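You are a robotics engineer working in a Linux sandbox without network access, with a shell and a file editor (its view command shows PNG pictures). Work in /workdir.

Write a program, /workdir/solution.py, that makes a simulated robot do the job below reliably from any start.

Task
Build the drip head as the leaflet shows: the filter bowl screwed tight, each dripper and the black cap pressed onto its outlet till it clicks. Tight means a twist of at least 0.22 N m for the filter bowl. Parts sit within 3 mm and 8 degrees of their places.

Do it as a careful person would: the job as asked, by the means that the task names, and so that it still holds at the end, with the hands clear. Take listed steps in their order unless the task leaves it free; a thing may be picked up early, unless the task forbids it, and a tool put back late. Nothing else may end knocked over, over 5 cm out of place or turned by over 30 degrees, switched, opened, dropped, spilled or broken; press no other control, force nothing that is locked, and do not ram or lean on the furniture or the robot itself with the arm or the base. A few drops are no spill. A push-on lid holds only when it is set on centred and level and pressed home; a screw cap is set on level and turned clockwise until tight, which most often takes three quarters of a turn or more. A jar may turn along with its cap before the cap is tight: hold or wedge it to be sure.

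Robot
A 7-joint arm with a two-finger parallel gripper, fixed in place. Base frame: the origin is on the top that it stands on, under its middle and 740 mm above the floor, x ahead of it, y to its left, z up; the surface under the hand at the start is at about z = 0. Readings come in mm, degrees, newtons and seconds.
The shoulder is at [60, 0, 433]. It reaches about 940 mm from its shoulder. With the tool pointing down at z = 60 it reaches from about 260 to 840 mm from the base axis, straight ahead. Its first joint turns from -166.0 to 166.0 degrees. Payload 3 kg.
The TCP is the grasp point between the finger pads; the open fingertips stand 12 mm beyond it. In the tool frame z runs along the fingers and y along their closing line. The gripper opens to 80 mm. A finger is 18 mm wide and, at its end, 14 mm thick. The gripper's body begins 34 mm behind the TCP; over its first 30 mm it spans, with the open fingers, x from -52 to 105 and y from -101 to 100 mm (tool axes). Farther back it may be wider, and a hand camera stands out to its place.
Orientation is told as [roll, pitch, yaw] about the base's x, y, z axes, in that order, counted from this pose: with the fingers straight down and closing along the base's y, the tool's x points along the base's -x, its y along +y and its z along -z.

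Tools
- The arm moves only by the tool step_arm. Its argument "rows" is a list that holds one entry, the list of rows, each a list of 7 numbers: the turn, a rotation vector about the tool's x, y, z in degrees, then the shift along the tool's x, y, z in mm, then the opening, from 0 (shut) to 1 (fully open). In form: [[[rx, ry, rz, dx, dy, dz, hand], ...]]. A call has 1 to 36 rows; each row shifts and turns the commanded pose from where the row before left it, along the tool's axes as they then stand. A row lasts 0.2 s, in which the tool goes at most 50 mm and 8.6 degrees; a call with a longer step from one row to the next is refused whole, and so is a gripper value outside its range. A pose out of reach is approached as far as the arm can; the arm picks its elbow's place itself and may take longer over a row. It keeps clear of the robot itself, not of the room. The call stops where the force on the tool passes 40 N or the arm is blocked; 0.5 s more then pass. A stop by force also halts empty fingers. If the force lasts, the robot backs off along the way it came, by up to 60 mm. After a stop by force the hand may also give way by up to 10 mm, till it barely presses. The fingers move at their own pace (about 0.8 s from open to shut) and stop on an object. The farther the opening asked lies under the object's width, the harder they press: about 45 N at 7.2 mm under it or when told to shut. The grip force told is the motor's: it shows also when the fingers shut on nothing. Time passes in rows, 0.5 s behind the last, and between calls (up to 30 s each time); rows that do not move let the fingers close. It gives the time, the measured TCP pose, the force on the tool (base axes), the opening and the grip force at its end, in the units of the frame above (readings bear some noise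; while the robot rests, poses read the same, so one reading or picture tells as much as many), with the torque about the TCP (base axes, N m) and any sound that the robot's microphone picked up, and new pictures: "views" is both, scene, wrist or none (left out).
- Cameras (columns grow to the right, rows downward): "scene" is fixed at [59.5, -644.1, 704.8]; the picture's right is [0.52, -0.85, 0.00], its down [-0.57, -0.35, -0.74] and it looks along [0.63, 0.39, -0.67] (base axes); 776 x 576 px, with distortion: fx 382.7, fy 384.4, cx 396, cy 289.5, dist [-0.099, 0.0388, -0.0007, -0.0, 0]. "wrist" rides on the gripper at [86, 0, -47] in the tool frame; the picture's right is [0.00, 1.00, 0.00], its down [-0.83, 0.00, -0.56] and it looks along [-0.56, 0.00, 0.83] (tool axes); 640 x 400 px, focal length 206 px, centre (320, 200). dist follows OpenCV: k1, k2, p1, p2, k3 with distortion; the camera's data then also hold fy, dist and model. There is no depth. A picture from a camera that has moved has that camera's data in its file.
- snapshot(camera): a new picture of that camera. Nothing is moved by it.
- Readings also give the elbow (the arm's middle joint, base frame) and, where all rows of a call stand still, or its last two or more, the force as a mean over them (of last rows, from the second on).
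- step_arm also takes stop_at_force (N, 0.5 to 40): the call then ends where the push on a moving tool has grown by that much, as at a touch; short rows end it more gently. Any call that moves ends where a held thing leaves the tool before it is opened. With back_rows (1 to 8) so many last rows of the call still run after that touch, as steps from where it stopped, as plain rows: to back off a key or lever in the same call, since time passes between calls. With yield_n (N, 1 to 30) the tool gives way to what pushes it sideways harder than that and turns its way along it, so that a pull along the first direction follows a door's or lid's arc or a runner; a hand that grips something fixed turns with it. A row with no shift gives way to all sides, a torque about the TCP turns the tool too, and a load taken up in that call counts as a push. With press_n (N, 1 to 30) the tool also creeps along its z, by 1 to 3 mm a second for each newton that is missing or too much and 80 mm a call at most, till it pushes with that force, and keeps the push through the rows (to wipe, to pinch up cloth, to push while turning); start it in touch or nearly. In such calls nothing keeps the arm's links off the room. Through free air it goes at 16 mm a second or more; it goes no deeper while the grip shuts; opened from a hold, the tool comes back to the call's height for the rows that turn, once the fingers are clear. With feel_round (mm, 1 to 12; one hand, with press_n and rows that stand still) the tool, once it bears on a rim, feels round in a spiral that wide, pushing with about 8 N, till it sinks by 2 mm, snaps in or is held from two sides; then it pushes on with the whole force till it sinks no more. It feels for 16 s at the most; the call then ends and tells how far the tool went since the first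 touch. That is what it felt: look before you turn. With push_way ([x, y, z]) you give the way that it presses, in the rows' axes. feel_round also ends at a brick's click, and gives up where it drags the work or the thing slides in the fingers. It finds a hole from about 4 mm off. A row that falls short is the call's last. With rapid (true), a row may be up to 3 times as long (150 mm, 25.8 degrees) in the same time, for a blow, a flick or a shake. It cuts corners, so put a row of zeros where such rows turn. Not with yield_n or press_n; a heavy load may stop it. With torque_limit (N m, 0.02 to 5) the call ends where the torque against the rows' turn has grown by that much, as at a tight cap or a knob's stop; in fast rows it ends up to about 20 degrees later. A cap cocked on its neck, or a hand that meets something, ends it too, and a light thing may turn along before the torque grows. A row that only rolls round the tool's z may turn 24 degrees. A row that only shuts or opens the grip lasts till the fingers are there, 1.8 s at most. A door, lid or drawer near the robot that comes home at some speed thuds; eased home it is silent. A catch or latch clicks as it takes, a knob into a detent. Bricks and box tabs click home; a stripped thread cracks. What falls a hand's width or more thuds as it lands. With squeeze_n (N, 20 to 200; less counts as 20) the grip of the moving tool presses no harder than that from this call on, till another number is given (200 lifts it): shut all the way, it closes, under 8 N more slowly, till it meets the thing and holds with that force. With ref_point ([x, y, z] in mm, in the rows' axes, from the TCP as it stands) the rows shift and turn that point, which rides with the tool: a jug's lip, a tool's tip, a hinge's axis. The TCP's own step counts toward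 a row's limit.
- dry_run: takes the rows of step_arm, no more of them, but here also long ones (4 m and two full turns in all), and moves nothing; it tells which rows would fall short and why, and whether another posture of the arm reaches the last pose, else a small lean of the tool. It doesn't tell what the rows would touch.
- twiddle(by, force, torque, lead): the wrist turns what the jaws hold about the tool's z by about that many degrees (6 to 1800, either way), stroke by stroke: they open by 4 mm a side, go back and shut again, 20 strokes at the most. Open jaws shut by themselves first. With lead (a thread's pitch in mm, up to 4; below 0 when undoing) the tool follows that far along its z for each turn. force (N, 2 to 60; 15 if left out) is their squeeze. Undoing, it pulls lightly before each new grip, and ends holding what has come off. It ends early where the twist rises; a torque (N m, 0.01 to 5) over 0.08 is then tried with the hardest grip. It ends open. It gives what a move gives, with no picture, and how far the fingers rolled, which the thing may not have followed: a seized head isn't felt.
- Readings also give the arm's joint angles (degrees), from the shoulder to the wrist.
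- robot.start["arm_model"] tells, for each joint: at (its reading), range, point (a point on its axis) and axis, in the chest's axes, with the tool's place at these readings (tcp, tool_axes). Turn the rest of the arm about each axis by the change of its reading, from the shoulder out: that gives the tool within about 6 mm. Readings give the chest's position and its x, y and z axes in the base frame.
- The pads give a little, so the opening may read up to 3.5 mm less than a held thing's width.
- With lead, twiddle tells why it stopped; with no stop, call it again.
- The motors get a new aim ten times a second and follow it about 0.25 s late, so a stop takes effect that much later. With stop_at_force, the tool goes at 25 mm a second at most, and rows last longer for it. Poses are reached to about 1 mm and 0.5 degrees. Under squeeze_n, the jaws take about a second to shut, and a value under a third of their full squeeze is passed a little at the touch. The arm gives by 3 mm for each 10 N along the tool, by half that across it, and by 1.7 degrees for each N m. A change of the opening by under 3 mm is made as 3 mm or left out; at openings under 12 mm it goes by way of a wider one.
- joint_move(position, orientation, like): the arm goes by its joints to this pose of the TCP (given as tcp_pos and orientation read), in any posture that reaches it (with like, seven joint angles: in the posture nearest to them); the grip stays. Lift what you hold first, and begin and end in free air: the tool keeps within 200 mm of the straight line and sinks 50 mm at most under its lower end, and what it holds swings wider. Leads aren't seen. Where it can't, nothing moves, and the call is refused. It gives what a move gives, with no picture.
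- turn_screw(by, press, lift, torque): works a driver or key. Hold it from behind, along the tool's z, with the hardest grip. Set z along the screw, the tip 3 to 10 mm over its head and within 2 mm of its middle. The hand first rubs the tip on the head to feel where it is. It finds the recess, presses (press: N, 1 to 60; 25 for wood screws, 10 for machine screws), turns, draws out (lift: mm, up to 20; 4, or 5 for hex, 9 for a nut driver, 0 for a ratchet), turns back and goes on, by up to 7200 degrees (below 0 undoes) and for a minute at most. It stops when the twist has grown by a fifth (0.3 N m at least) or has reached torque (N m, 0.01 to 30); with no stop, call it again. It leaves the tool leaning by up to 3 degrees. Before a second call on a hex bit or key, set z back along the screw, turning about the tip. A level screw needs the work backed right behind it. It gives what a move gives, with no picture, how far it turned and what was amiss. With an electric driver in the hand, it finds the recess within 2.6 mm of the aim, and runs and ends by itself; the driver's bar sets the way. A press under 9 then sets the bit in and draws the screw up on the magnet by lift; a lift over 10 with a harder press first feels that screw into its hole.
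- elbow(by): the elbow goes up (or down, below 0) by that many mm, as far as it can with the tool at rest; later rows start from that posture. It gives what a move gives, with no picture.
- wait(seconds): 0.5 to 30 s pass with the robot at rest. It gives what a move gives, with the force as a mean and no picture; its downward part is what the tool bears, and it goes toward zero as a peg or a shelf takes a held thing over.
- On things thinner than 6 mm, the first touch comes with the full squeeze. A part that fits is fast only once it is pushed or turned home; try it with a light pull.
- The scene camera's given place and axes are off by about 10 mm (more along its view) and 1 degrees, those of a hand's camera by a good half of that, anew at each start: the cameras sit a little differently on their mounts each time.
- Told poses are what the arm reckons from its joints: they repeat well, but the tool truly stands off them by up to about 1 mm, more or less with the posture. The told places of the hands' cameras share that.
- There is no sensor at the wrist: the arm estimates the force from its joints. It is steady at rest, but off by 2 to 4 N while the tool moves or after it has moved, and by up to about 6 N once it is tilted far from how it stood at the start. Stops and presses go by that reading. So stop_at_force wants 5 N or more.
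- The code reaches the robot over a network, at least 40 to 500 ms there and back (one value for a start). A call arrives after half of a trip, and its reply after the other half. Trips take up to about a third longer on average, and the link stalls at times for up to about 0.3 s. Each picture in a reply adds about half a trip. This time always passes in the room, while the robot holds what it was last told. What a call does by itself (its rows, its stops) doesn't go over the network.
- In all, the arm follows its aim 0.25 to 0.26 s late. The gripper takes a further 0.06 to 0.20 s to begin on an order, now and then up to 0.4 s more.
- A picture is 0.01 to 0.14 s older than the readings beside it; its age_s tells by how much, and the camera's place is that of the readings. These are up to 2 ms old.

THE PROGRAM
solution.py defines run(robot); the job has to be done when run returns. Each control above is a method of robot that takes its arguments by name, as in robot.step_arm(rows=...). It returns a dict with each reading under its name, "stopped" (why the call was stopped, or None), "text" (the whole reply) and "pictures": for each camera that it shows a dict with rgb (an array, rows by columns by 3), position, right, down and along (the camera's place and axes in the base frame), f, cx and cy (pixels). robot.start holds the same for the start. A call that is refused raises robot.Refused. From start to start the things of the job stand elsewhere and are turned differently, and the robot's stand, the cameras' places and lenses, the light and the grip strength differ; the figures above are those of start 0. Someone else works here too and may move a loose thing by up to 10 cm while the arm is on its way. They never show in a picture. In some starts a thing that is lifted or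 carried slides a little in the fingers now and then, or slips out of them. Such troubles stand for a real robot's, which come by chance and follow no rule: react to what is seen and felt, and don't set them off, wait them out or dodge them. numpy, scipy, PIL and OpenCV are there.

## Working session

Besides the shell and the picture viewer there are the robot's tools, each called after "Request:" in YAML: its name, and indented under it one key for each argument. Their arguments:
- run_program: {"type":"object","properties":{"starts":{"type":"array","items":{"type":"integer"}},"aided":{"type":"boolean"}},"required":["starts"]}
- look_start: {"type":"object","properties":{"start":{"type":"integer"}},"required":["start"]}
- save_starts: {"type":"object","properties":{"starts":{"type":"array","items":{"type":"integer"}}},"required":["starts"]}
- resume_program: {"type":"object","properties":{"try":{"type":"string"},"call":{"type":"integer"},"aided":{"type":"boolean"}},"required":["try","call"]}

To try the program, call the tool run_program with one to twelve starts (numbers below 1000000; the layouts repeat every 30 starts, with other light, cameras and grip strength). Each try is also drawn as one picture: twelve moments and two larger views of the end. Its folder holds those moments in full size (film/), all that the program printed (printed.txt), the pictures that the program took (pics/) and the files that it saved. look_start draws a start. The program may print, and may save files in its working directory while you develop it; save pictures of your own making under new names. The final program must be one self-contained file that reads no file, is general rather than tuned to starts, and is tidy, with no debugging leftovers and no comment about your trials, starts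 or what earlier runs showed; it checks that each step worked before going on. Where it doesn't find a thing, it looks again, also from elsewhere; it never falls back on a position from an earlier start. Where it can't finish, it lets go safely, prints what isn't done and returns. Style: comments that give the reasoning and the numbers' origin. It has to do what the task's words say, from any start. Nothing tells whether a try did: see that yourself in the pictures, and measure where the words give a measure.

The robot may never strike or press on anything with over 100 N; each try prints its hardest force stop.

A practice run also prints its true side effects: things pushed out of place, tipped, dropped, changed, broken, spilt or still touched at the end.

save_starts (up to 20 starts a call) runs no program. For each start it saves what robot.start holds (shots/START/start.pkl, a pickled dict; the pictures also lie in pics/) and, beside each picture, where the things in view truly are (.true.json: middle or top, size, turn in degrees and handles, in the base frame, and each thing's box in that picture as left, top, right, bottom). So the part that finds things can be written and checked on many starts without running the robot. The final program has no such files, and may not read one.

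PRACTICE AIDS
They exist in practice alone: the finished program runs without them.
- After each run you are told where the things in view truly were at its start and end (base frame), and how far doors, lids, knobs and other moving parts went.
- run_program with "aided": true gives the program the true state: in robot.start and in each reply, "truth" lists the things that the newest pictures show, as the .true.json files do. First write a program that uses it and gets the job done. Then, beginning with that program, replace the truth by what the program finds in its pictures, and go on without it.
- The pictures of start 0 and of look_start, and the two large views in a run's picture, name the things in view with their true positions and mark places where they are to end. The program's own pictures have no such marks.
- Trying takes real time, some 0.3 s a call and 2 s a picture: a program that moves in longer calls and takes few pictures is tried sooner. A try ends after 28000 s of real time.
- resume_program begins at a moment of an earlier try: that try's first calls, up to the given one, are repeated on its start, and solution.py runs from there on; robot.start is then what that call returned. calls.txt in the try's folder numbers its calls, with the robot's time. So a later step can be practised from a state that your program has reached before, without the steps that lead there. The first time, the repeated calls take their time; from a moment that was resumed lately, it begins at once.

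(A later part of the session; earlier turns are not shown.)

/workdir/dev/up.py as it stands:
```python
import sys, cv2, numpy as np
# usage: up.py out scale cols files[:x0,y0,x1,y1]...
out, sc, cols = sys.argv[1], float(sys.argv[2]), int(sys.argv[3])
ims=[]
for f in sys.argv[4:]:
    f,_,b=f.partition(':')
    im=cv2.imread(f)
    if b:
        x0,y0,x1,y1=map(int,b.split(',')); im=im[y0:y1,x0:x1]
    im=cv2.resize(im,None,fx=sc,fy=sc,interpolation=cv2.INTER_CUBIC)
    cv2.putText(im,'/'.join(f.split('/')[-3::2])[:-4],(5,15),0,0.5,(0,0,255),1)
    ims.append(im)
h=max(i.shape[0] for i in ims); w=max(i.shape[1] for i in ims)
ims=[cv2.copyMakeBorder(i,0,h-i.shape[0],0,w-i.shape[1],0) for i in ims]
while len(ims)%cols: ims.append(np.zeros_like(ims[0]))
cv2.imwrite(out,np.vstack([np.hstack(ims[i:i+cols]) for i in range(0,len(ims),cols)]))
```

View /workdir/runs/005_start6/film.png

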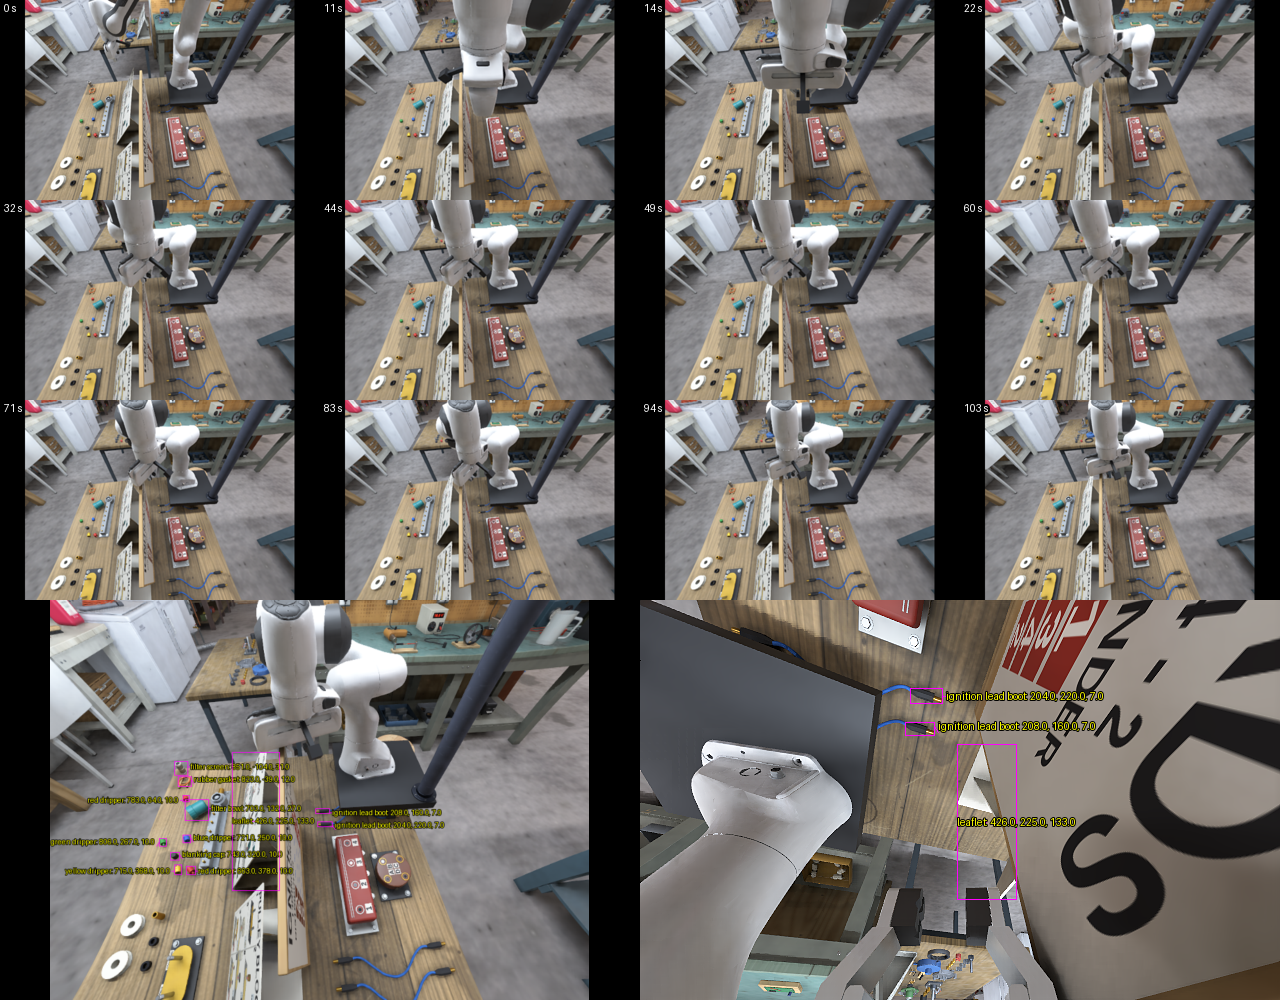

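```bash
cd /workdir && cat > dev/base.py <<'E'
import numpy as np, cv2, pickle, time
from scipy.spatial.transform import Rotation as Rot
R0 = np.diag([-1., 1., -1.])
def rot(roll=0, pitch=0, yaw=0):
    return Rot.from_euler('xyz', [roll, pitch, yaw], degrees=True).as_matrix() @ R0
def ypt(yaw, tilt=0, side=0):
    "tilt>0: camera side up"
    return rot(0,0,yaw) @ Rot.from_euler('YX',[tilt,side],degrees=True).as_matrix()
class Arm:
    def __init__(s, robot):
        s.r = robot; s.hand = 1.0; s.take(robot.start); s.log=[]
        q=s.o['joint angles']; az=np.degrees(np.arctan2(s.p[1],s.p[0]))
        e=Rot.from_matrix(R0.T@s.R).as_euler('ZYX',degrees=True); y=-e[0]
        y+=360*round((az-q[6]-y)/360)
        s.e=np.array([y,e[1],e[2]]); s.pc=s.p.copy(); s.Rc=s.R.copy()
    def take(s, o):
        s.o = o; s.p = np.array(o['tcp_pos'], float); s.R = rot(*o['orientation']); return o
    def rows(s, p, e, step=45, ang=8):
        d = np.array(p, float) - s.p
        n = int(max(1, np.ceil(np.linalg.norm(d)/step), np.ceil((np.abs(e-s.e).sum()+1)/ang)))
        out = []; Rc = s.R
        for i in range(n):
            Rn=ypt(*(s.e+(e-s.e)*(i+1)/n))
            out.append([*Rot.from_matrix(Rc.T@Rn).as_rotvec(degrees=True), *(Rc.T @ d/n), s.hand]); Rc = Rn
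        return [[float(x) for x in r] for r in out]
    def go(s, p, e=None, step=45, ang=7.5, **kw):
        e = s.e if e is None else np.array((list(e)+[0,0])[:3],float)
        rows = s.rows(p, e, step, ang)
        views = kw.pop('views', None)
        for i in range(0, len(rows), 36):
            k = dict(kw)
            if views and i+36 >= len(rows): k['views'] = views
            o = s.take(s.r.step_arm(rows=[rows[i:i+36]], **k))
            if o['stopped']:
                if not kw: s.show('ABORT'); s.save(); raise SystemExit
                break
        s.e=e
        if not kw and np.linalg.norm(s.p-p)>8: s.show('SHORT'); print(o['text'][:300])
        return o
    def grip(s, hand, **kw):
        s.hand = hand
        return s.take(s.r.step_arm(rows=[[[0,0,0,0,0,0,hand]]], **kw))
    def snap(s, cam='wrist', tag=''):
        o = s.r.snapshot(camera=cam)
        s.log.append(dict(tag=tag, cam=cam, p=s.p.copy(), R=s.R.copy(), pic=o['pictures'][cam], truth=o.get('truth'), gap=s.o['finger_gap'], q=s.o['joint angles']))
        return o
    def save(s):
        pickle.dump(s.log, open('log.pkl','wb'))
    def show(s, tag=''):
        o=s.o; print(tag, o['clock'], o['tcp_pos'], o['orientation'], o['ft_force'], o['ft_torque'], o['finger_gap'], o['grasp_force'], o['joint angles'], (o['stopped'] or '')[:70])
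E
cat > dev/e2.py <<'E'
def run(robot):
    a = Arm(robot)
    a.go([540,-70,350]); a.grip(0.25); a.go([540,-70,150])
    def touch(e,z0):
        a.go([540,-70,z0],e)
        a.go([540,-70,-5],e,step=3,stop_at_force=7); a.show('touch %s'%(e,))
        a.go([540,-70,z0+10],e)
    for t,z0 in ((0,25),(20,25),(30,30),(40,35),(45,40),(50,45),(55,50),(60,55),(70,70)):
        touch((0,t),z0)
    a.go([540,-70,150],(0,0)); a.go([540,-70,150],(90,0))
    for t,z0 in ((10,30),(20,40),(30,55),(45,80)):
        touch((90,0,t),z0)
    a.go([540,-70,150],(90,0)); a.go([540,-70,150],(180,0))
    for t,z0 in ((10,25),(20,30),(25,40),(30,45),(35,55),(45,70),(55,90)):
        touch((180,-t),z0)
    a.go([540,-70,150],(180,0)); a.go([560,-70,520],(180,0)); a.go([480,300,600],(180,0))
    a.save()
E
cat dev/base.py dev/e2.py > solution.py; python3 dev/up.py dev/a.png 1 2 runs/005_start6/pics/007_scene.png runs/005_start6/pics/009_scene.png
```

```text
(no output)
```

Request:
run_program:
  starts: [6]
  aided: true

```text
start 6: the program crashed; ended at 59 s after 42 calls; force stops 0; side effects: none; picture: runs/006_start6/film.png
truly, at the start (base frame, mm): filter screen middle [851.0, -104.0, 31.0], turned -59.0 degrees; rubber gasket middle [823.0, -39.0, 12.0], turned 93.0 degrees; filter bowl middle [703.0, 132.0, 27.0], turned -137.0 degrees; blue dripper middle [721.0, 250.0, 10.0], turned 121.0 degrees; red dripper middle [663.0, 378.0, 10.0], turned -44.0 degrees; blanking cap middle [743.0, 320.0, 10.0], turned 77.0 degrees; yellow dripper middle [715.0, 368.0, 10.0], turned 109.0 degrees; red dripper middle [783.0, 64.0, 10.0], turned -64.0 degrees; green dripper middle [806.0, 267.0, 10.0], turned -56.0 degrees; leaflet middle [426.0, 225.0, 133.0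], turned 93.0 degrees
truly, at the end (base frame, mm): filter screen middle [851.0, -104.0, 31.0], turned -59.0 degrees; rubber gasket middle [823.0, -39.0, 12.0], turned 93.0 degrees; filter bowl middle [703.0, 132.0, 27.0], turned -137.0 degrees; blue dripper middle [721.0, 250.0, 10.0], turned 121.0 degrees; red dripper middle [663.0, 378.0, 10.0], turned -44.0 degrees; blanking cap middle [743.0, 320.0, 10.0], turned 77.0 degrees; yellow dripper middle [715.0, 368.0, 10.0], turned 109.0 degrees; red dripper middle [783.0, 64.0, 10.0], turned -64.0 degrees; green dripper middle [806.0, 267.0, 10.0], turned -56.0 degrees; leaflet middle [430.0, 293.0, 133.0], turned 94.0 degrees; ignition lead boot middle [208.0, 160.0, 7.0], turned 93.0 degrees; ignition lead boot middle [204.0, 220.0, 7.0], turned 93.0 degrees
 55.0, -0.3] [2.5, -1.3, -1.3] [-0.25, 0.41, 0.14] 20.2 0.2 [-2.0, 66.7, -5.1, 80.1, -0.7, 88.1, -5.9] stopped in row 13: the force on the tool changed by as much as was ask
touch (0, 60) 36.5 [540.0, -69.5, 22.8] [0.1, 60.1, 0.1] [0.9, -1.1, -2.3] [-0.21, 0.46, -0.1] 20.2 0.1 [-2.2, 70.2, -5.0, 73.7, -1.0, 96.0, -6.1] stopped in row 13: the force on the tool changed by as much as was ask
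touch (0, 70) 41.8 [541.1, -70.9, 33.8] [-0.1, 70.0, 0.0] [1.2, -1.5, -1.2] [-0.04, 0.41, -0.05] 20.2 0.0 [-2.5, 79.4, -5.1, 57.6, -1.7, 112.8, -6.6] stopped in row 14: the force on the tool changed by as much as was ask
touch (90, 0, 10) 51.5 [539.9, -70.1, 16.7] [-10.1, 0.1, 89.7] [-1.3, 0.6, 1.2] [-0.1, -0.07, 0.16] 20.2 0.0 [-9.9, 46.9, -3.6, 133.1, -25.2, -10.8, -76.7] stopped in row 6: the force on the tool changed by as much as was aske
touch (90, 0, 20) 55.6 [540.5, -69.6, 20.4] [-19.8, -0.1, 90.3] [-1.8, 1.3, 2.3] [-0.22, -0.14, -0.23] 20.2 0.1 [-4.7, 50.1, -8.8, 135.6, -22.7, -27.0, -77.3] stopped in row 9: the force on the tool changed by as much as was aske
touch (90, 0, 30) 58.1 [539.8, -69.8, 53.6] [-25.9, 0.0, 90.0] [-2.8, 2.5, 0.8] [-0.28, -0.21, -0.11] 20.2 0.0 [-21.7, 46.8, 11.6, 141.5, 3.2, -32.9, -108.6] 
SHORT 58.9 [541.2, -69.7, 54.8] [-26.0, 0.0, 90.0] [-2.5, 2.6, 1.0] [-0.24, -0.21, -0.3] 20.2 0.1 [-20.5, 46.4, 10.2, 141.5, 1.7, -32.7, -106.7] 
clock: 58.9
tcp_pos: [541.2, -69.7, 54.8]
orientation: [-26.0, 0.0, 90.0]
ft_force: [-2.5, 2.6, 1.0]
ft_torque: [-0.24, -0.21, -0.3]
finger_gap: 20.2
grasp_force: 0.1
joint angles: [-20.5, 46.4, 10.2, 141.5, 1.7, -32.7, -106.7]
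elbow: [331.8, -86.0, 591.9]
out of reach, approached as far as the arm 
Traceback (most recent call last):
  File "solution.py", line 62, in run
    touch((90,0,t),z0)
    ~~~~~^^^^^^^^^^^^^
  File "solution.py", line 55, in touch
    a.go([540,-70,z0],e)
    ~~~~^^^^^^^^^^^^^^^^
  File "solution.py", line 33, in go
    o = s.take(s.r.step_arm(rows=[rows[i:i+36]], **k))
               ~~~~~~~~~~~~^^^^^^^^^^^^^^^^^^^^^^^^^^
Refused: row 1 steps farther than a row can; nothing moved
```

View /workdir/dev/a.png

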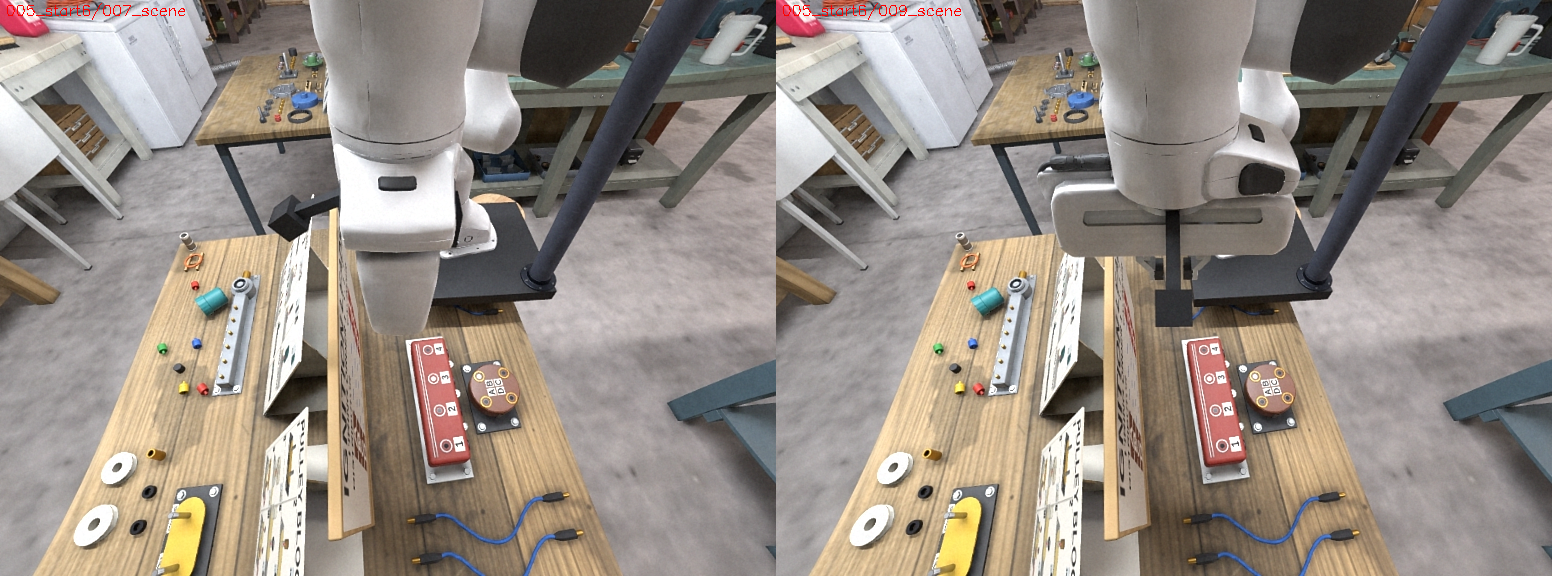

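```bash
cd /workdir && grep touch runs/006_start6/printed.txt | cut -c1-170
```

```text
touch (0, 0) 6.7 [540.3, -69.9, 13.2] [-0.3, -0.4, 0.0] [0.0, 0.6, 0.2] [-0.15, 0.05, -0.12] 20.2 0.1 [-6.6, 45.5, -0.8, 130.0, 4.0, 4.2, -11.2] stopped in row 6: the arm
touch (0, 20) 10.3 [540.7, -70.0, 14.9] [0.0, 20.0, 0.0] [1.5, 0.5, -0.5] [-0.2, 0.38, -0.14] 20.2 0.0 [-2.7, 47.6, -4.4, 116.7, 2.0, 35.7, -8.1] stopped in row 6: the fo
touch (0, 30) 14.0 [540.6, -70.3, 15.4] [0.2, 30.2, 0.0] [1.0, -0.7, -1.5] [-0.17, 0.17, -0.12] 20.2 0.0 [-2.2, 51.3, -4.9, 107.8, 1.1, 51.1, -7.2] stopped in row 7: the 
touch (0, 40) 18.1 [540.4, -70.2, 15.5] [-0.2, 40.0, 0.0] [1.4, -0.8, -1.1] [-0.23, 0.28, -0.06] 20.2 0.0 [-1.7, 56.4, -5.2, 98.1, 0.2, 65.5, -6.4] stopped in row 9: the 
touch (0, 45) 22.4 [540.1, -70.8, 15.1] [0.0, 44.8, 0.2] [0.2, -1.6, -0.2] [-0.06, 0.28, -0.15] 20.2 0.0 [-1.9, 59.4, -5.1, 92.8, -0.1, 72.5, -6.4] stopped in row 11: the
touch (0, 50) 27.1 [539.5, -70.8, 14.9] [0.0, 50.2, 0.0] [1.4, -1.2, 0.1] [-0.15, 0.31, -0.11] 20.2 0.2 [-2.0, 63.2, -5.1, 86.3, -0.4, 80.7, -6.2] stopped in row 12: the 
touch (0, 55) 31.8 [540.2, -69.6, 17.0] [-0.3, 55.0, -0.3] [2.5, -1.3, -1.3] [-0.25, 0.41, 0.14] 20.2 0.2 [-2.0, 66.7, -5.1, 80.1, -0.7, 88.1, -5.9] stopped in row 13: th
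touch (0, 60) 36.5 [540.0, -69.5, 22.8] [0.1, 60.1, 0.1] [0.9, -1.1, -2.3] [-0.21, 0.46, -0.1] 20.2 0.1 [-2.2, 70.2, -5.0, 73.7, -1.0, 96.0, -6.1] stopped in row 13: the 
touch (0, 70) 41.8 [541.1, -70.9, 33.8] [-0.1, 70.0, 0.0] [1.2, -1.5, -1.2] [-0.04, 0.41, -0.05] 20.2 0.0 [-2.5, 79.4, -5.1, 57.6, -1.7, 112.8, -6.6] stopped in row 14: t
touch (90, 0, 10) 51.5 [539.9, -70.1, 16.7] [-10.1, 0.1, 89.7] [-1.3, 0.6, 1.2] [-0.1, -0.07, 0.16] 20.2 0.0 [-9.9, 46.9, -3.6, 133.1, -25.2, -10.8, -76.7] stopped in row
touch (90, 0, 20) 55.6 [540.5, -69.6, 20.4] [-19.8, -0.1, 90.3] [-1.8, 1.3, 2.3] [-0.22, -0.14, -0.23] 20.2 0.1 [-4.7, 50.1, -8.8, 135.6, -22.7, -27.0, -77.3] stopped in 
touch (90, 0, 30) 58.1 [539.8, -69.8, 53.6] [-25.9, 0.0, 90.0] [-2.8, 2.5, 0.8] [-0.28, -0.21, -0.11] 20.2 0.0 [-21.7, 46.8, 11.6, 141.5, 3.2, -32.9, -108.6] 
    touch((90,0,t),z0)
  File "solution.py", line 55, in touch
```

View /workdir/runs/006_start6/film.png

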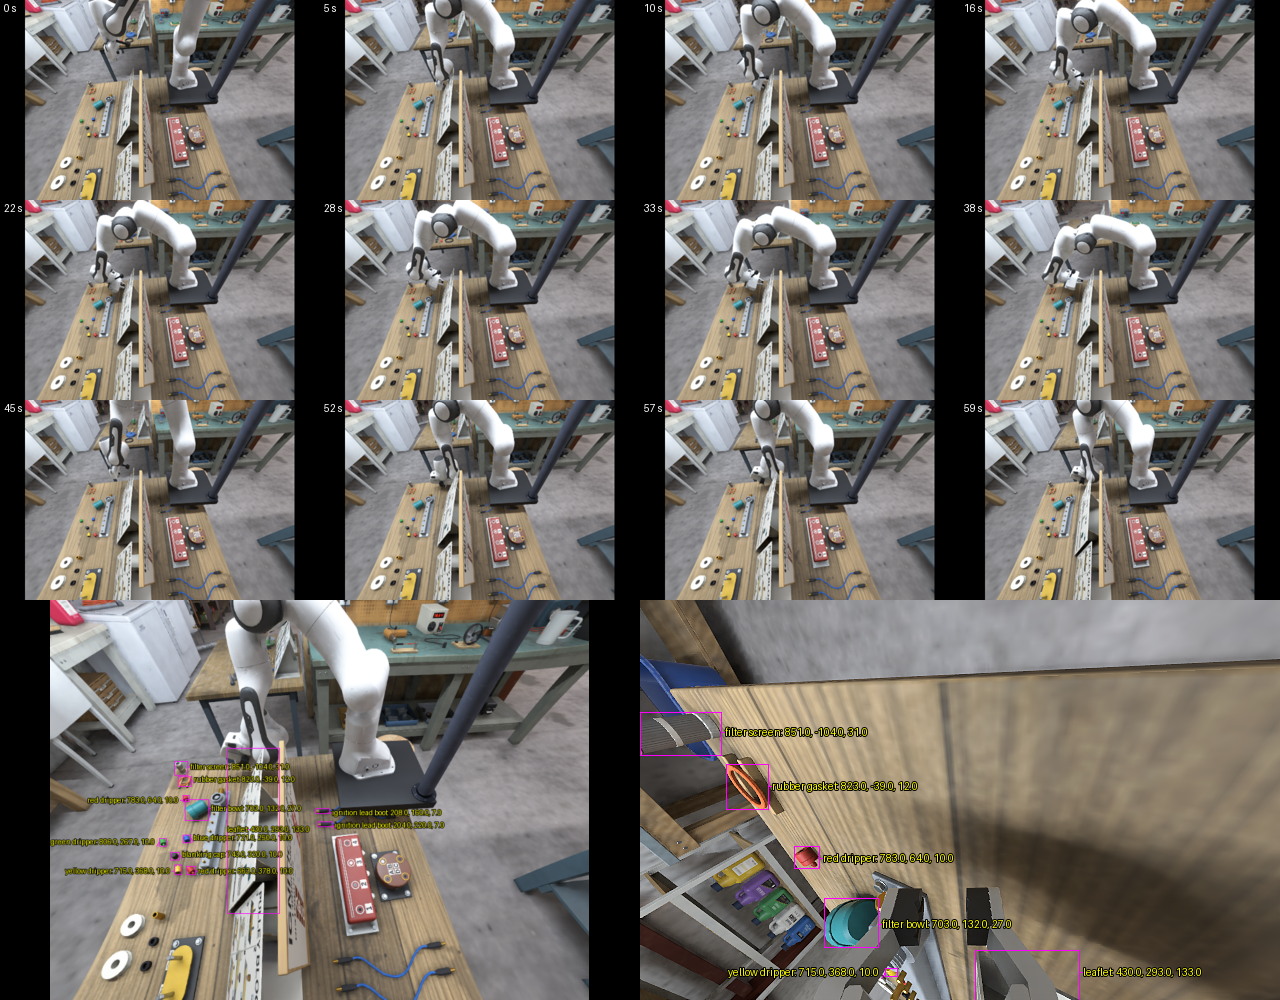

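```bash
cd /workdir && F=runs/006_start6/film; ls $F; python3 -c "
import cv2;print(cv2.imread('$F/08_45s.png').shape)"; python3 dev/up.py dev/a.png 1.6 4 $F/08*.png:150,60,400,400 $F/09_52s.png:150,60,400,400 $F/10_57s.png:150,60,400,400 $F/11_59s.png:150,60,400,400 2>&1 | tail -1 ; python3 dev/up.py dev/a.png 1.6 4 $F/08_45s.png:150,60,400,400 $F/09_52s.png:150,60,400,400 $F/10_57s.png:150,60,400,400 $F/11_59s.png:150,60,400,400
```

```text
00_0s.png
01_5s.png
02_10s.png
03_16s.png
04_22s.png
05_28s.png
06_33s.png
07_38s.png
08_45s.png
09_52s.png
10_57s.png
11_59s.png
(400, 640, 3)
TypeError: 'NoneType' object is not subscriptable
```

View /workdir/dev/a.png

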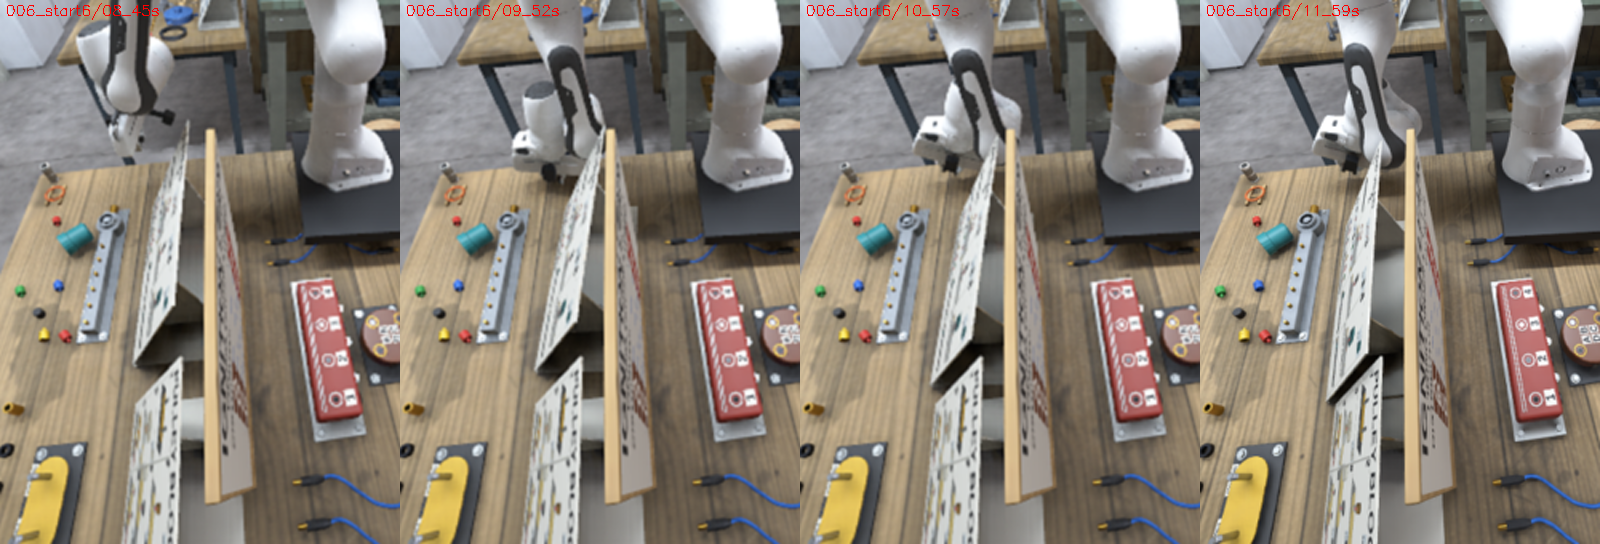

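```bash
cd /workdir && cat > dev/e2.py <<'E'
def run(robot):
    a = Arm(robot)
    a.go([560,-70,350]); a.grip(0.25); a.go([560,-70,350],(180,0)); a.go([560,-70,150])
    def touch(e,z0):
        a.go([560,-70,z0],e)
        a.go([560,-70,-5],e,step=3,stop_at_force=7); a.show('touch %s'%(e,))
        a.go([560,-70,z0+10],e)
    for t,z0 in ((0,25),(20,30),(25,30),(30,35),(35,45),(45,60),(55,80)):
        touch((180,-t),z0)
    a.go([560,-70,150],(180,0)); a.go([600,-70,150],(90,0))
    for t,z0 in ((20,40),(30,55),(45,80)):
        touch((90,0,-t),z0)
    a.go([600,-70,150],(90,0)); a.grip(1); a.go([620,0,300],(180,0))
    for p,e in [([640,225,230],(183,-35)),([600,120,260],(183,-35)),([600,330,260],(183,-35)),([620,225,130],(183,-20)),
                ([620,225,200],(183,10)),([600,110,110],(183,0)),([600,300,90],(183,0)),([660,110,110],(183,-25)),([660,260,100],(183,-25)),
                ([640,200,200],(140,0)),([640,200,200],(90,0)),([640,120,130],(90,0)),([640,330,130],(90,0)),([660,200,200],(45,0)),([660,200,200],(0,20)),([640,110,130],(0,30)),([640,300,130],(0,30)),([660,200,200],(-45,0)),([660,200,200],(-90,0)),([660,60,130],(-90,0))]:
        a.go(p,e); a.show(); a.snap()
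    a.save()
E
cat dev/base.py dev/e2.py > solution.py
```

```text
(no output)
```

Request:
run_program:
  starts: [6]
  aided: true

```text
start 6: the program ran to its end; ended at 104 s after 79 calls; force stops 0; side effects: none; picture: runs/007_start6/film.png
truly, at the start (base frame, mm): filter screen middle [851.0, -104.0, 31.0], turned -59.0 degrees; rubber gasket middle [823.0, -39.0, 12.0], turned 93.0 degrees; filter bowl middle [703.0, 132.0, 27.0], turned -137.0 degrees; blue dripper middle [721.0, 250.0, 10.0], turned 121.0 degrees; red dripper middle [663.0, 378.0, 10.0], turned -44.0 degrees; blanking cap middle [743.0, 320.0, 10.0], turned 77.0 degrees; yellow dripper middle [715.0, 368.0, 10.0], turned 109.0 degrees; red dripper middle [783.0, 64.0, 10.0], turned -64.0 degrees; green dripper middle [806.0, 267.0, 10.0], turned -56.0 degrees; leaflet middle [426.0, 225.0, 133.0], turned 93.0 degrees
truly, at the end (base frame, mm): filter screen middle [851.0, -104.0, 31.0], turned -59.0 degrees; rubber gasket middle [823.0, -39.0, 12.0], turned 93.0 degrees; filter bowl middle [703.0, 132.0, 27.0], turned -137.0 degrees; blue dripper middle [721.0, 250.0, 10.0], turned 121.0 degrees; red dripper middle [663.0, 378.0, 10.0], turned -44.0 degrees; blanking cap middle [743.0, 320.0, 10.0], turned 77.0 degrees; yellow dripper middle [715.0, 368.0, 10.0], turned 109.0 degrees; red dripper middle [783.0, 64.0, 10.0], turned -64.0 degrees; green dripper middle [806.0, 267.0, 10.0], turned -56.0 degrees; leaflet middle [426.0, 225.0, 133.0], turned 93.0 degrees
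.7, 259.3] [0.4, -34.9, -177.0] [2.0, -1.3, -2.1] [-0.08, 0.32, -0.09] 80.0 0.1 [18.9, 48.0, 12.2, 71.3, 5.5, 93.2, -154.7] 
 71.3 [619.3, 225.1, 130.8] [-0.4, -20.4, -176.8] [0.6, 0.4, 0.1] [-0.33, 0.19, -0.08] 80.0 0.0 [12.6, 45.2, 8.8, 95.9, -0.1, 58.7, -163.2] 
 73.0 [619.4, 225.5, 198.8] [-0.1, 10.2, -177.2] [-0.3, 1.1, 0.0] [-0.21, 0.07, -0.11] 80.0 0.1 [20.9, 26.9, 0.9, 122.6, -10.0, 21.2, -152.2] 
 74.5 [600.1, 109.5, 110.7] [0.2, 0.0, -176.7] [-0.3, -0.4, -0.6] [-0.08, 0.03, 0.03] 80.0 0.1 [7.3, 34.7, 3.5, 124.1, -6.1, 21.4, -167.4] 
 76.9 [600.7, 300.0, 91.4] [0.2, 0.0, -177.3] [-1.1, 0.3, -0.4] [-0.24, -0.07, 0.0] 80.0 0.1 [25.3, 44.5, 3.6, 108.0, -5.7, 27.7, -149.8] 
 78.6 [661.2, 108.9, 109.2] [-0.5, -24.8, -176.9] [0.8, -0.2, -2.1] [-0.23, 0.36, -0.01] 80.0 0.0 [4.6, 51.9, 5.8, 86.3, -1.7, 66.6, -172.7] 
 80.0 [658.7, 260.7, 98.6] [0.4, -25.4, -176.8] [0.5, -0.9, -0.3] [-0.05, 0.13, -0.03] 80.0 0.0 [15.5, 61.0, 8.6, 71.2, -0.2, 72.5, -161.8] 
 82.7 [639.8, 200.0, 201.2] [-0.5, -0.1, 140.0] [-1.5, 1.2, 0.2] [-0.22, -0.02, -0.26] 80.0 0.1 [22.2, 29.8, -3.3, 113.5, 3.3, 36.4, -123.3] 
 84.8 [640.1, 199.6, 198.5] [0.2, 0.5, 89.8] [-0.3, -0.2, -0.9] [-0.09, 0.06, -0.2] 80.0 0.0 [30.7, 31.0, -11.9, 112.8, 9.3, 37.5, -76.8] 
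 86.8 [639.9, 121.7, 129.2] [0.1, -0.1, 90.3] [0.3, 1.3, 0.0] [-0.34, 0.1, 0.0] 80.0 0.0 [23.1, 37.1, -10.6, 115.7, 13.7, 28.5, -87.7] 
 89.2 [641.5, 328.2, 130.2] [-0.4, -0.1, 89.8] [-0.7, 1.1, 1.2] [-0.43, 0.06, -0.03] 80.0 0.1 [38.4, 46.1, -9.6, 97.6, 11.4, 36.9, -67.2] 
 91.2 [659.9, 200.6, 200.5] [0.2, 0.2, 45.0] [0.8, 1.1, 0.3] [-0.22, 0.14, -0.09] 80.0 0.0 [39.0, 35.0, -21.7, 107.8, 18.9, 41.0, -38.6] 
 93.7 [660.3, 199.5, 200.3] [0.1, 20.0, 0.1] [1.0, -0.4, -2.3] [-0.09, 0.2, -0.06] 80.0 0.1 [38.6, 45.9, -27.5, 87.9, 25.8, 72.2, 2.3] 
 95.9 [639.3, 110.4, 128.8] [-0.2, 29.8, -0.2] [0.7, 0.0, -1.5] [-0.26, 0.1, -0.13] 80.0 0.1 [30.1, 53.1, -25.8, 87.0, 25.1, 76.2, -4.8] 
 97.6 [640.4, 300.3, 130.8] [0.0, 30.2, -0.1] [0.9, -0.8, -0.3] [-0.19, 0.1, -0.12] 80.0 0.0 [36.4, 62.1, -19.5, 66.5, 28.4, 84.1, 11.8] 
 100.4 [660.0, 200.1, 199.8] [0.4, -0.1, -45.1] [-1.3, 0.4, 1.1] [-0.09, 0.01, -0.08] 80.0 0.1 [53.6, 40.2, -37.7, 107.2, 34.6, 44.2, 41.9] 
 102.5 [660.0, 200.8, 199.9] [-0.2, -0.1, -89.9] [-0.8, 0.9, 0.0] [-0.21, -0.19, -0.01] 80.0 0.0 [59.8, 44.3, -45.2, 106.0, 41.7, 48.2, 82.9] 
 103.9 [660.6, 59.0, 129.9] [-0.2, 0.0, -89.6] [-0.6, 2.4, 0.1] [-0.38, 0.07, -0.1] 80.0 0.1 [45.8, 48.6, -40.6, 110.1, 48.9, 40.5, 64.6]
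```

```bash
cd /workdir && grep touch runs/007_start6/printed.txt | cut -c1-75; P=runs/007_start6/pics; ls $P | grep wrist.png | tr '\n' ' '; python3 - <<'E'
import pickle,cv2,numpy as np
L=pickle.load(open('runs/007_start6/log.pkl','rb'))
im=[cv2.resize(l['pic']['rgb'][::-1,::-1,::-1],None,fx=1.5,fy=1.5,interpolation=cv2.INTER_CUBIC) for l in L]
cv2.imwrite('dev/a.png',np.vstack([np.hstack([im[0],im[1]]),np.hstack([im[2],im[7]])]))
print(L[0]['truth'])
for l in L[:3]:
    c=l['pic']; print(l['R'].T@(c['position']-l['p']), l['R'].T@c['right'], l['R'].T@c['along'])
E
```

```text
touch (180, 0) 12.5 [560.0, -70.2, 12.6] [0.1, 0.1, 179.8] [-0.7, 1.9, 0.1]
touch (180, -20) 16.4 [560.0, -70.4, 14.8] [-0.1, -20.0, 179.9] [0.1, -1.0,
touch (180, -25) 19.9 [560.7, -70.0, 15.0] [0.0, -25.0, 179.9] [1.7, -0.1, 
touch (180, -30) 23.8 [560.2, -70.1, 15.2] [-0.2, -29.8, -180.0] [-0.3, 0.4
touch (180, -35) 28.5 [560.5, -69.7, 15.5] [0.3, -35.3, 179.5] [1.0, -0.6, 
touch (180, -45) 32.9 [560.9, -69.7, 32.8] [0.2, -44.7, 179.7] [0.3, -0.6, 
touch (180, -55) 37.6 [560.1, -70.4, 50.1] [0.4, -54.8, 179.5] [0.4, -1.2, 
touch (90, 0, -20) 47.2 [560.9, -69.4, 20.1] [19.7, 0.0, 89.9] [0.8, -0.2, 
touch (90, 0, -30) 52.2 [560.9, -69.3, 23.0] [29.8, 0.1, 89.8] [1.0, -0.7, 
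touch (90, 0, -45) 57.6 [560.2, -70.0, 42.0] [44.9, 0.3, 89.7] [0.4, 0.2, -
000_wrist.png 051_wrist.png 053_wrist.png 055_wrist.png 058_wrist.png 060_wrist.png 062_wrist.png 065_wrist.png 067_wrist.png 069_wrist.png 072_wrist.png 074_wrist.png 076_wrist.png 079_wrist.png 081_wrist.png 083_wrist.png 086_wrist.png 088_wrist.png 090_wrist.png 093_wrist.png 095_wrist.png [{'name': 'filter screen', 'centre': [851.0, -104.0, 31.0], 'size': [26.0, 25.0, 62.0], 'yaw': -59.0, 'tilt': 0, 'foot_top_z': [0.0, 62.0]}, {'name': 'rubber gasket', 'centre': [823.0, -39.0, 12.0], 'size': [56.0, 56.0, 4.0], 'yaw': 93.0, 'tilt': 0, 'foot_top_z': [10.0, 14.0]}, {'name': 'filter bowl', 'centre': [703.0, 132.0, 27.0], 'size': [56.0, 56.0, 70.0], 'yaw': -137.0, 'tilt': 93, 'foot_top_z': [-3.0, 57.0]}, {'name': 'blue dripper', 'centre': [721.0, 250.0, 10.0], 'size': [20.0, 20.0, 29.0], 'yaw': 121.0, 'tilt': 90, 'foot_top_z': [0.0, 20.0]}, {'name': 'red dripper', 'centre': [663.0, 378.0, 10.0], 'size': [20.0, 20.0, 29.0], 'yaw': -44.0, 'tilt': 90, 'foot_top_z': [0.0, 20.0]}, {'name': 'blanking cap', 'centre': [743.0, 320.0, 10.0], 'size': [20.0, 20.0, 20.0], 'yaw': 77.0, 'tilt': 0, 'foot_top_z': [0.0, 20.0]}, {'name': 'yellow dripper', 'centre': [715.0, 368.0, 10.0], 'size': [20.0, 20.0, 29.0], 'yaw': 109.0, 'tilt': 90, 'foot_top_z': [0.0, 20.0]}, {'name': 'red dripper', 'centre': [783.0, 64.0, 10.0], 'size': [20.0, 20.0, 29.0], 'yaw': -64.0, 'tilt': 90, 'foot_top_z': [0.0, 20.0]}, {'name': 'green dripper', 'centre': [806.0, 267.0, 10.0], 'size': [20.0, 20.0, 29.0], 'yaw': -56.0, 'tilt': 90, 'foot_top_z': [0.0, 20.0]}, {'name': 'leaflet', 'centre': [426.0, 225.0, 133.0], 'size': [420.0, 193.0, 265.0], 'yaw': 93.0, 'tilt': 0, 'foot_top_z': [0.0, 265.0]}, {'name': 'long axle sleeve', 'centre': [721.0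, 516.0, 19.0], 'size': [18.0, 17.0, 37.0], 'yaw': 93.0, 'tilt': 0, 'foot_top_z': [0.0, 37.0]}, {'name': 'nylon sheave', 'centre': [795.0, 535.0, 8.0], 'size': [56.0, 56.0, 17.0], 'yaw': 93.0, 'tilt': 0, 'foot_top_z': [0.0, 17.0]}, {'name': 'short collar', 'centre': [717.0, 580.0, 6.0], 'size': [22.0, 21.0, 12.0], 'yaw': 93.0, 'tilt': 0, 'foot_top_z': [0.0, 12.0]}]
[ 86.38458304  -0.222416   -47.33776869] [-4.03945541e-04  9.99957635e-01  2.11794426e-03] [-0.56160676 -0.00205583  0.8273335 ]
[ 86.17958311  -0.10661411 -46.86585204] [-7.51063178e-04  9.99976835e-01  1.56660865e-04] [-5.62848359e-01 -5.93787294e-04  8.26555256e-01]
[ 86.18888979  -0.48565263 -46.47471806] [4.76514573e-04 9.99958842e-01 1.77144950e-03] [-0.56231561 -0.00116558  0.82696441]
```

View /workdir/dev/a.png

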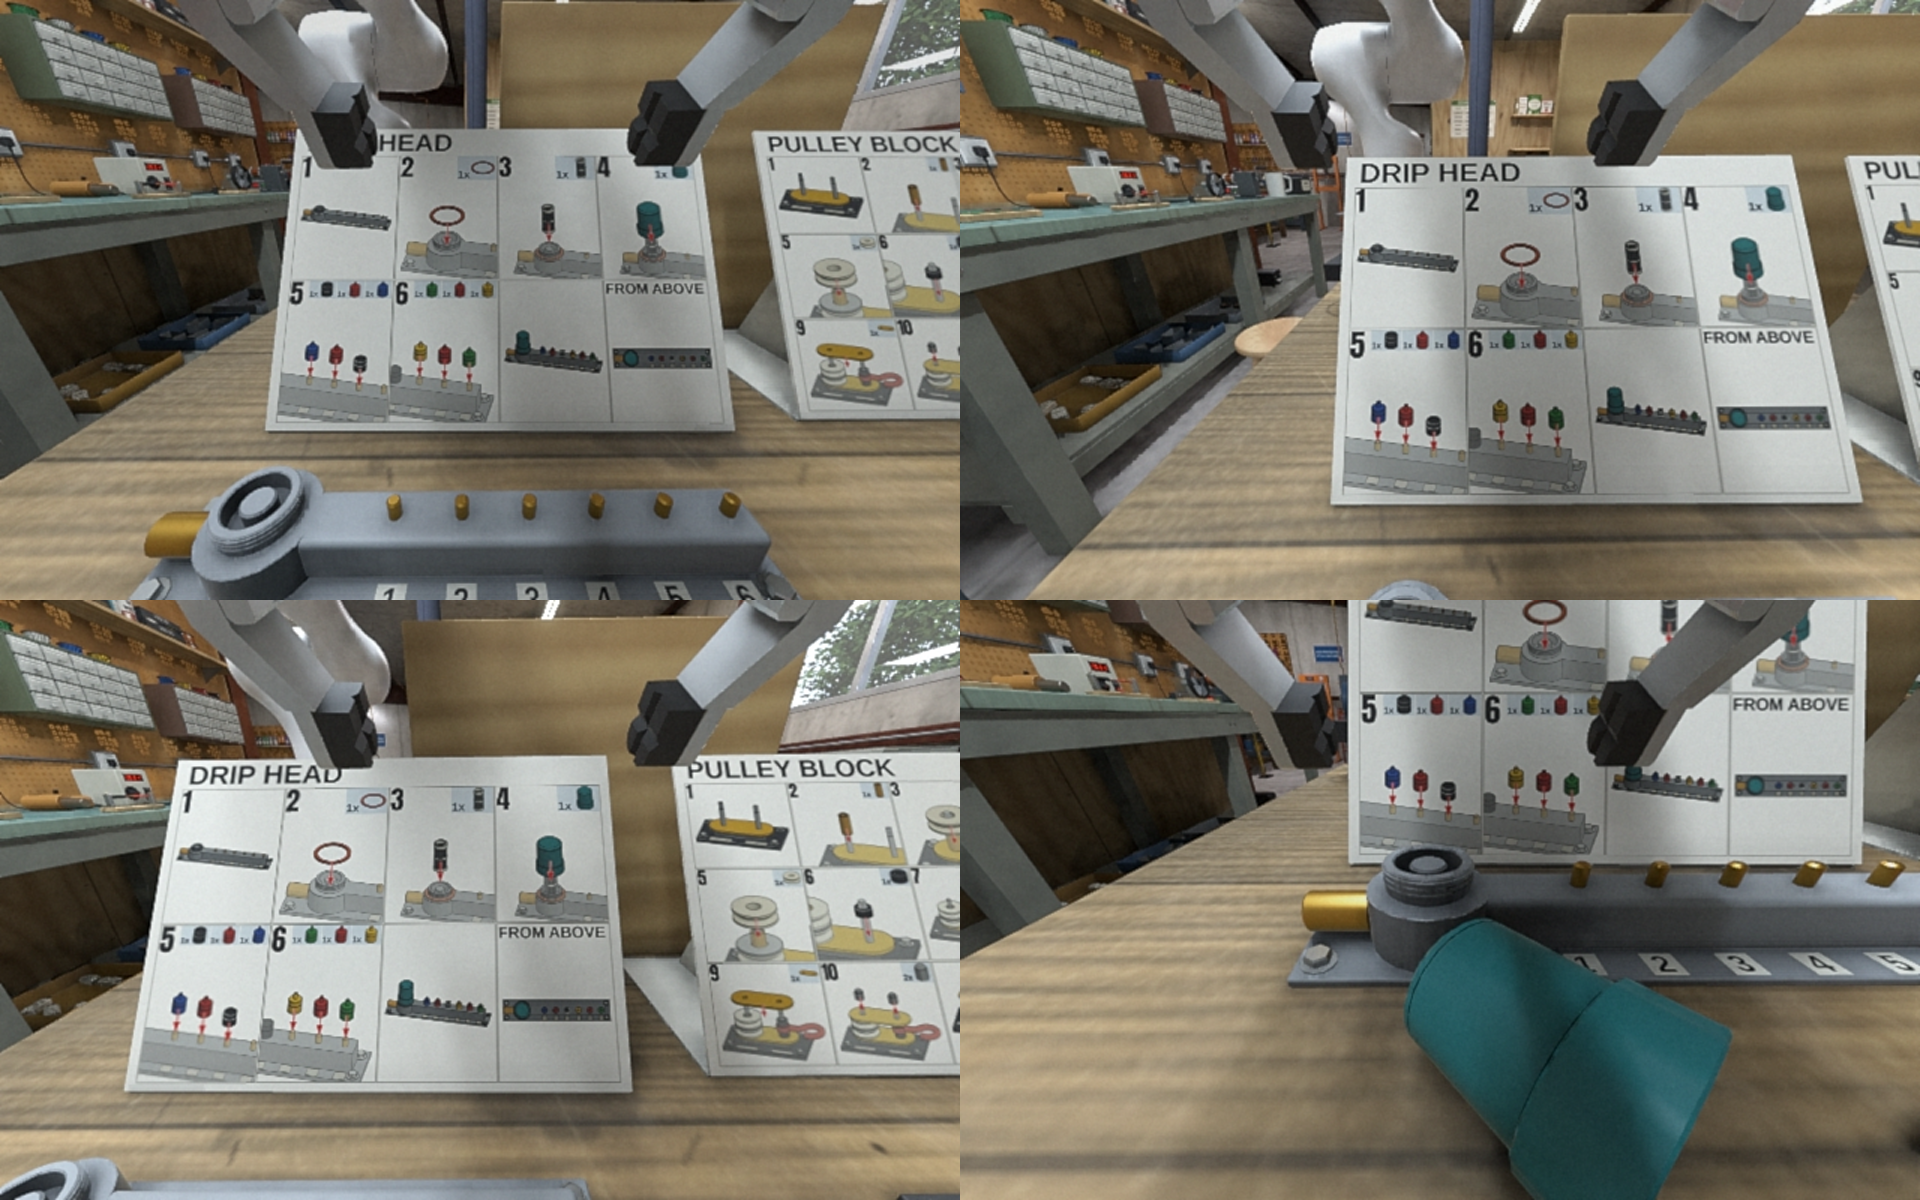

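```bash
cd /workdir && cat > dev/e3.py <<'E'
def run(robot):
    a = Arm(robot)
    a.go([a.p[0],a.p[1],460])
    az0=np.degrees(np.arctan2(a.p[1],a.p[0]))
    azs=[-15,15,45,70]
    if az0>25: azs=azs[::-1]
    pol=lambda r,az,z:[r*np.cos(np.radians(az)),r*np.sin(np.radians(az)),z]
    a.go(pol(600,az0,460),(az0+90,0))
    for az in azs:
        a.go(pol(680,az,440),(az+180,15)); a.snap(tag='survey')
        if az in (15,45): a.go(pol(640,az,420),(az+180,-15)); a.snap(tag='leaf')
    a.save()
E
cat dev/base.py dev/e3.py > solution.py
```

```text
(no output)
```

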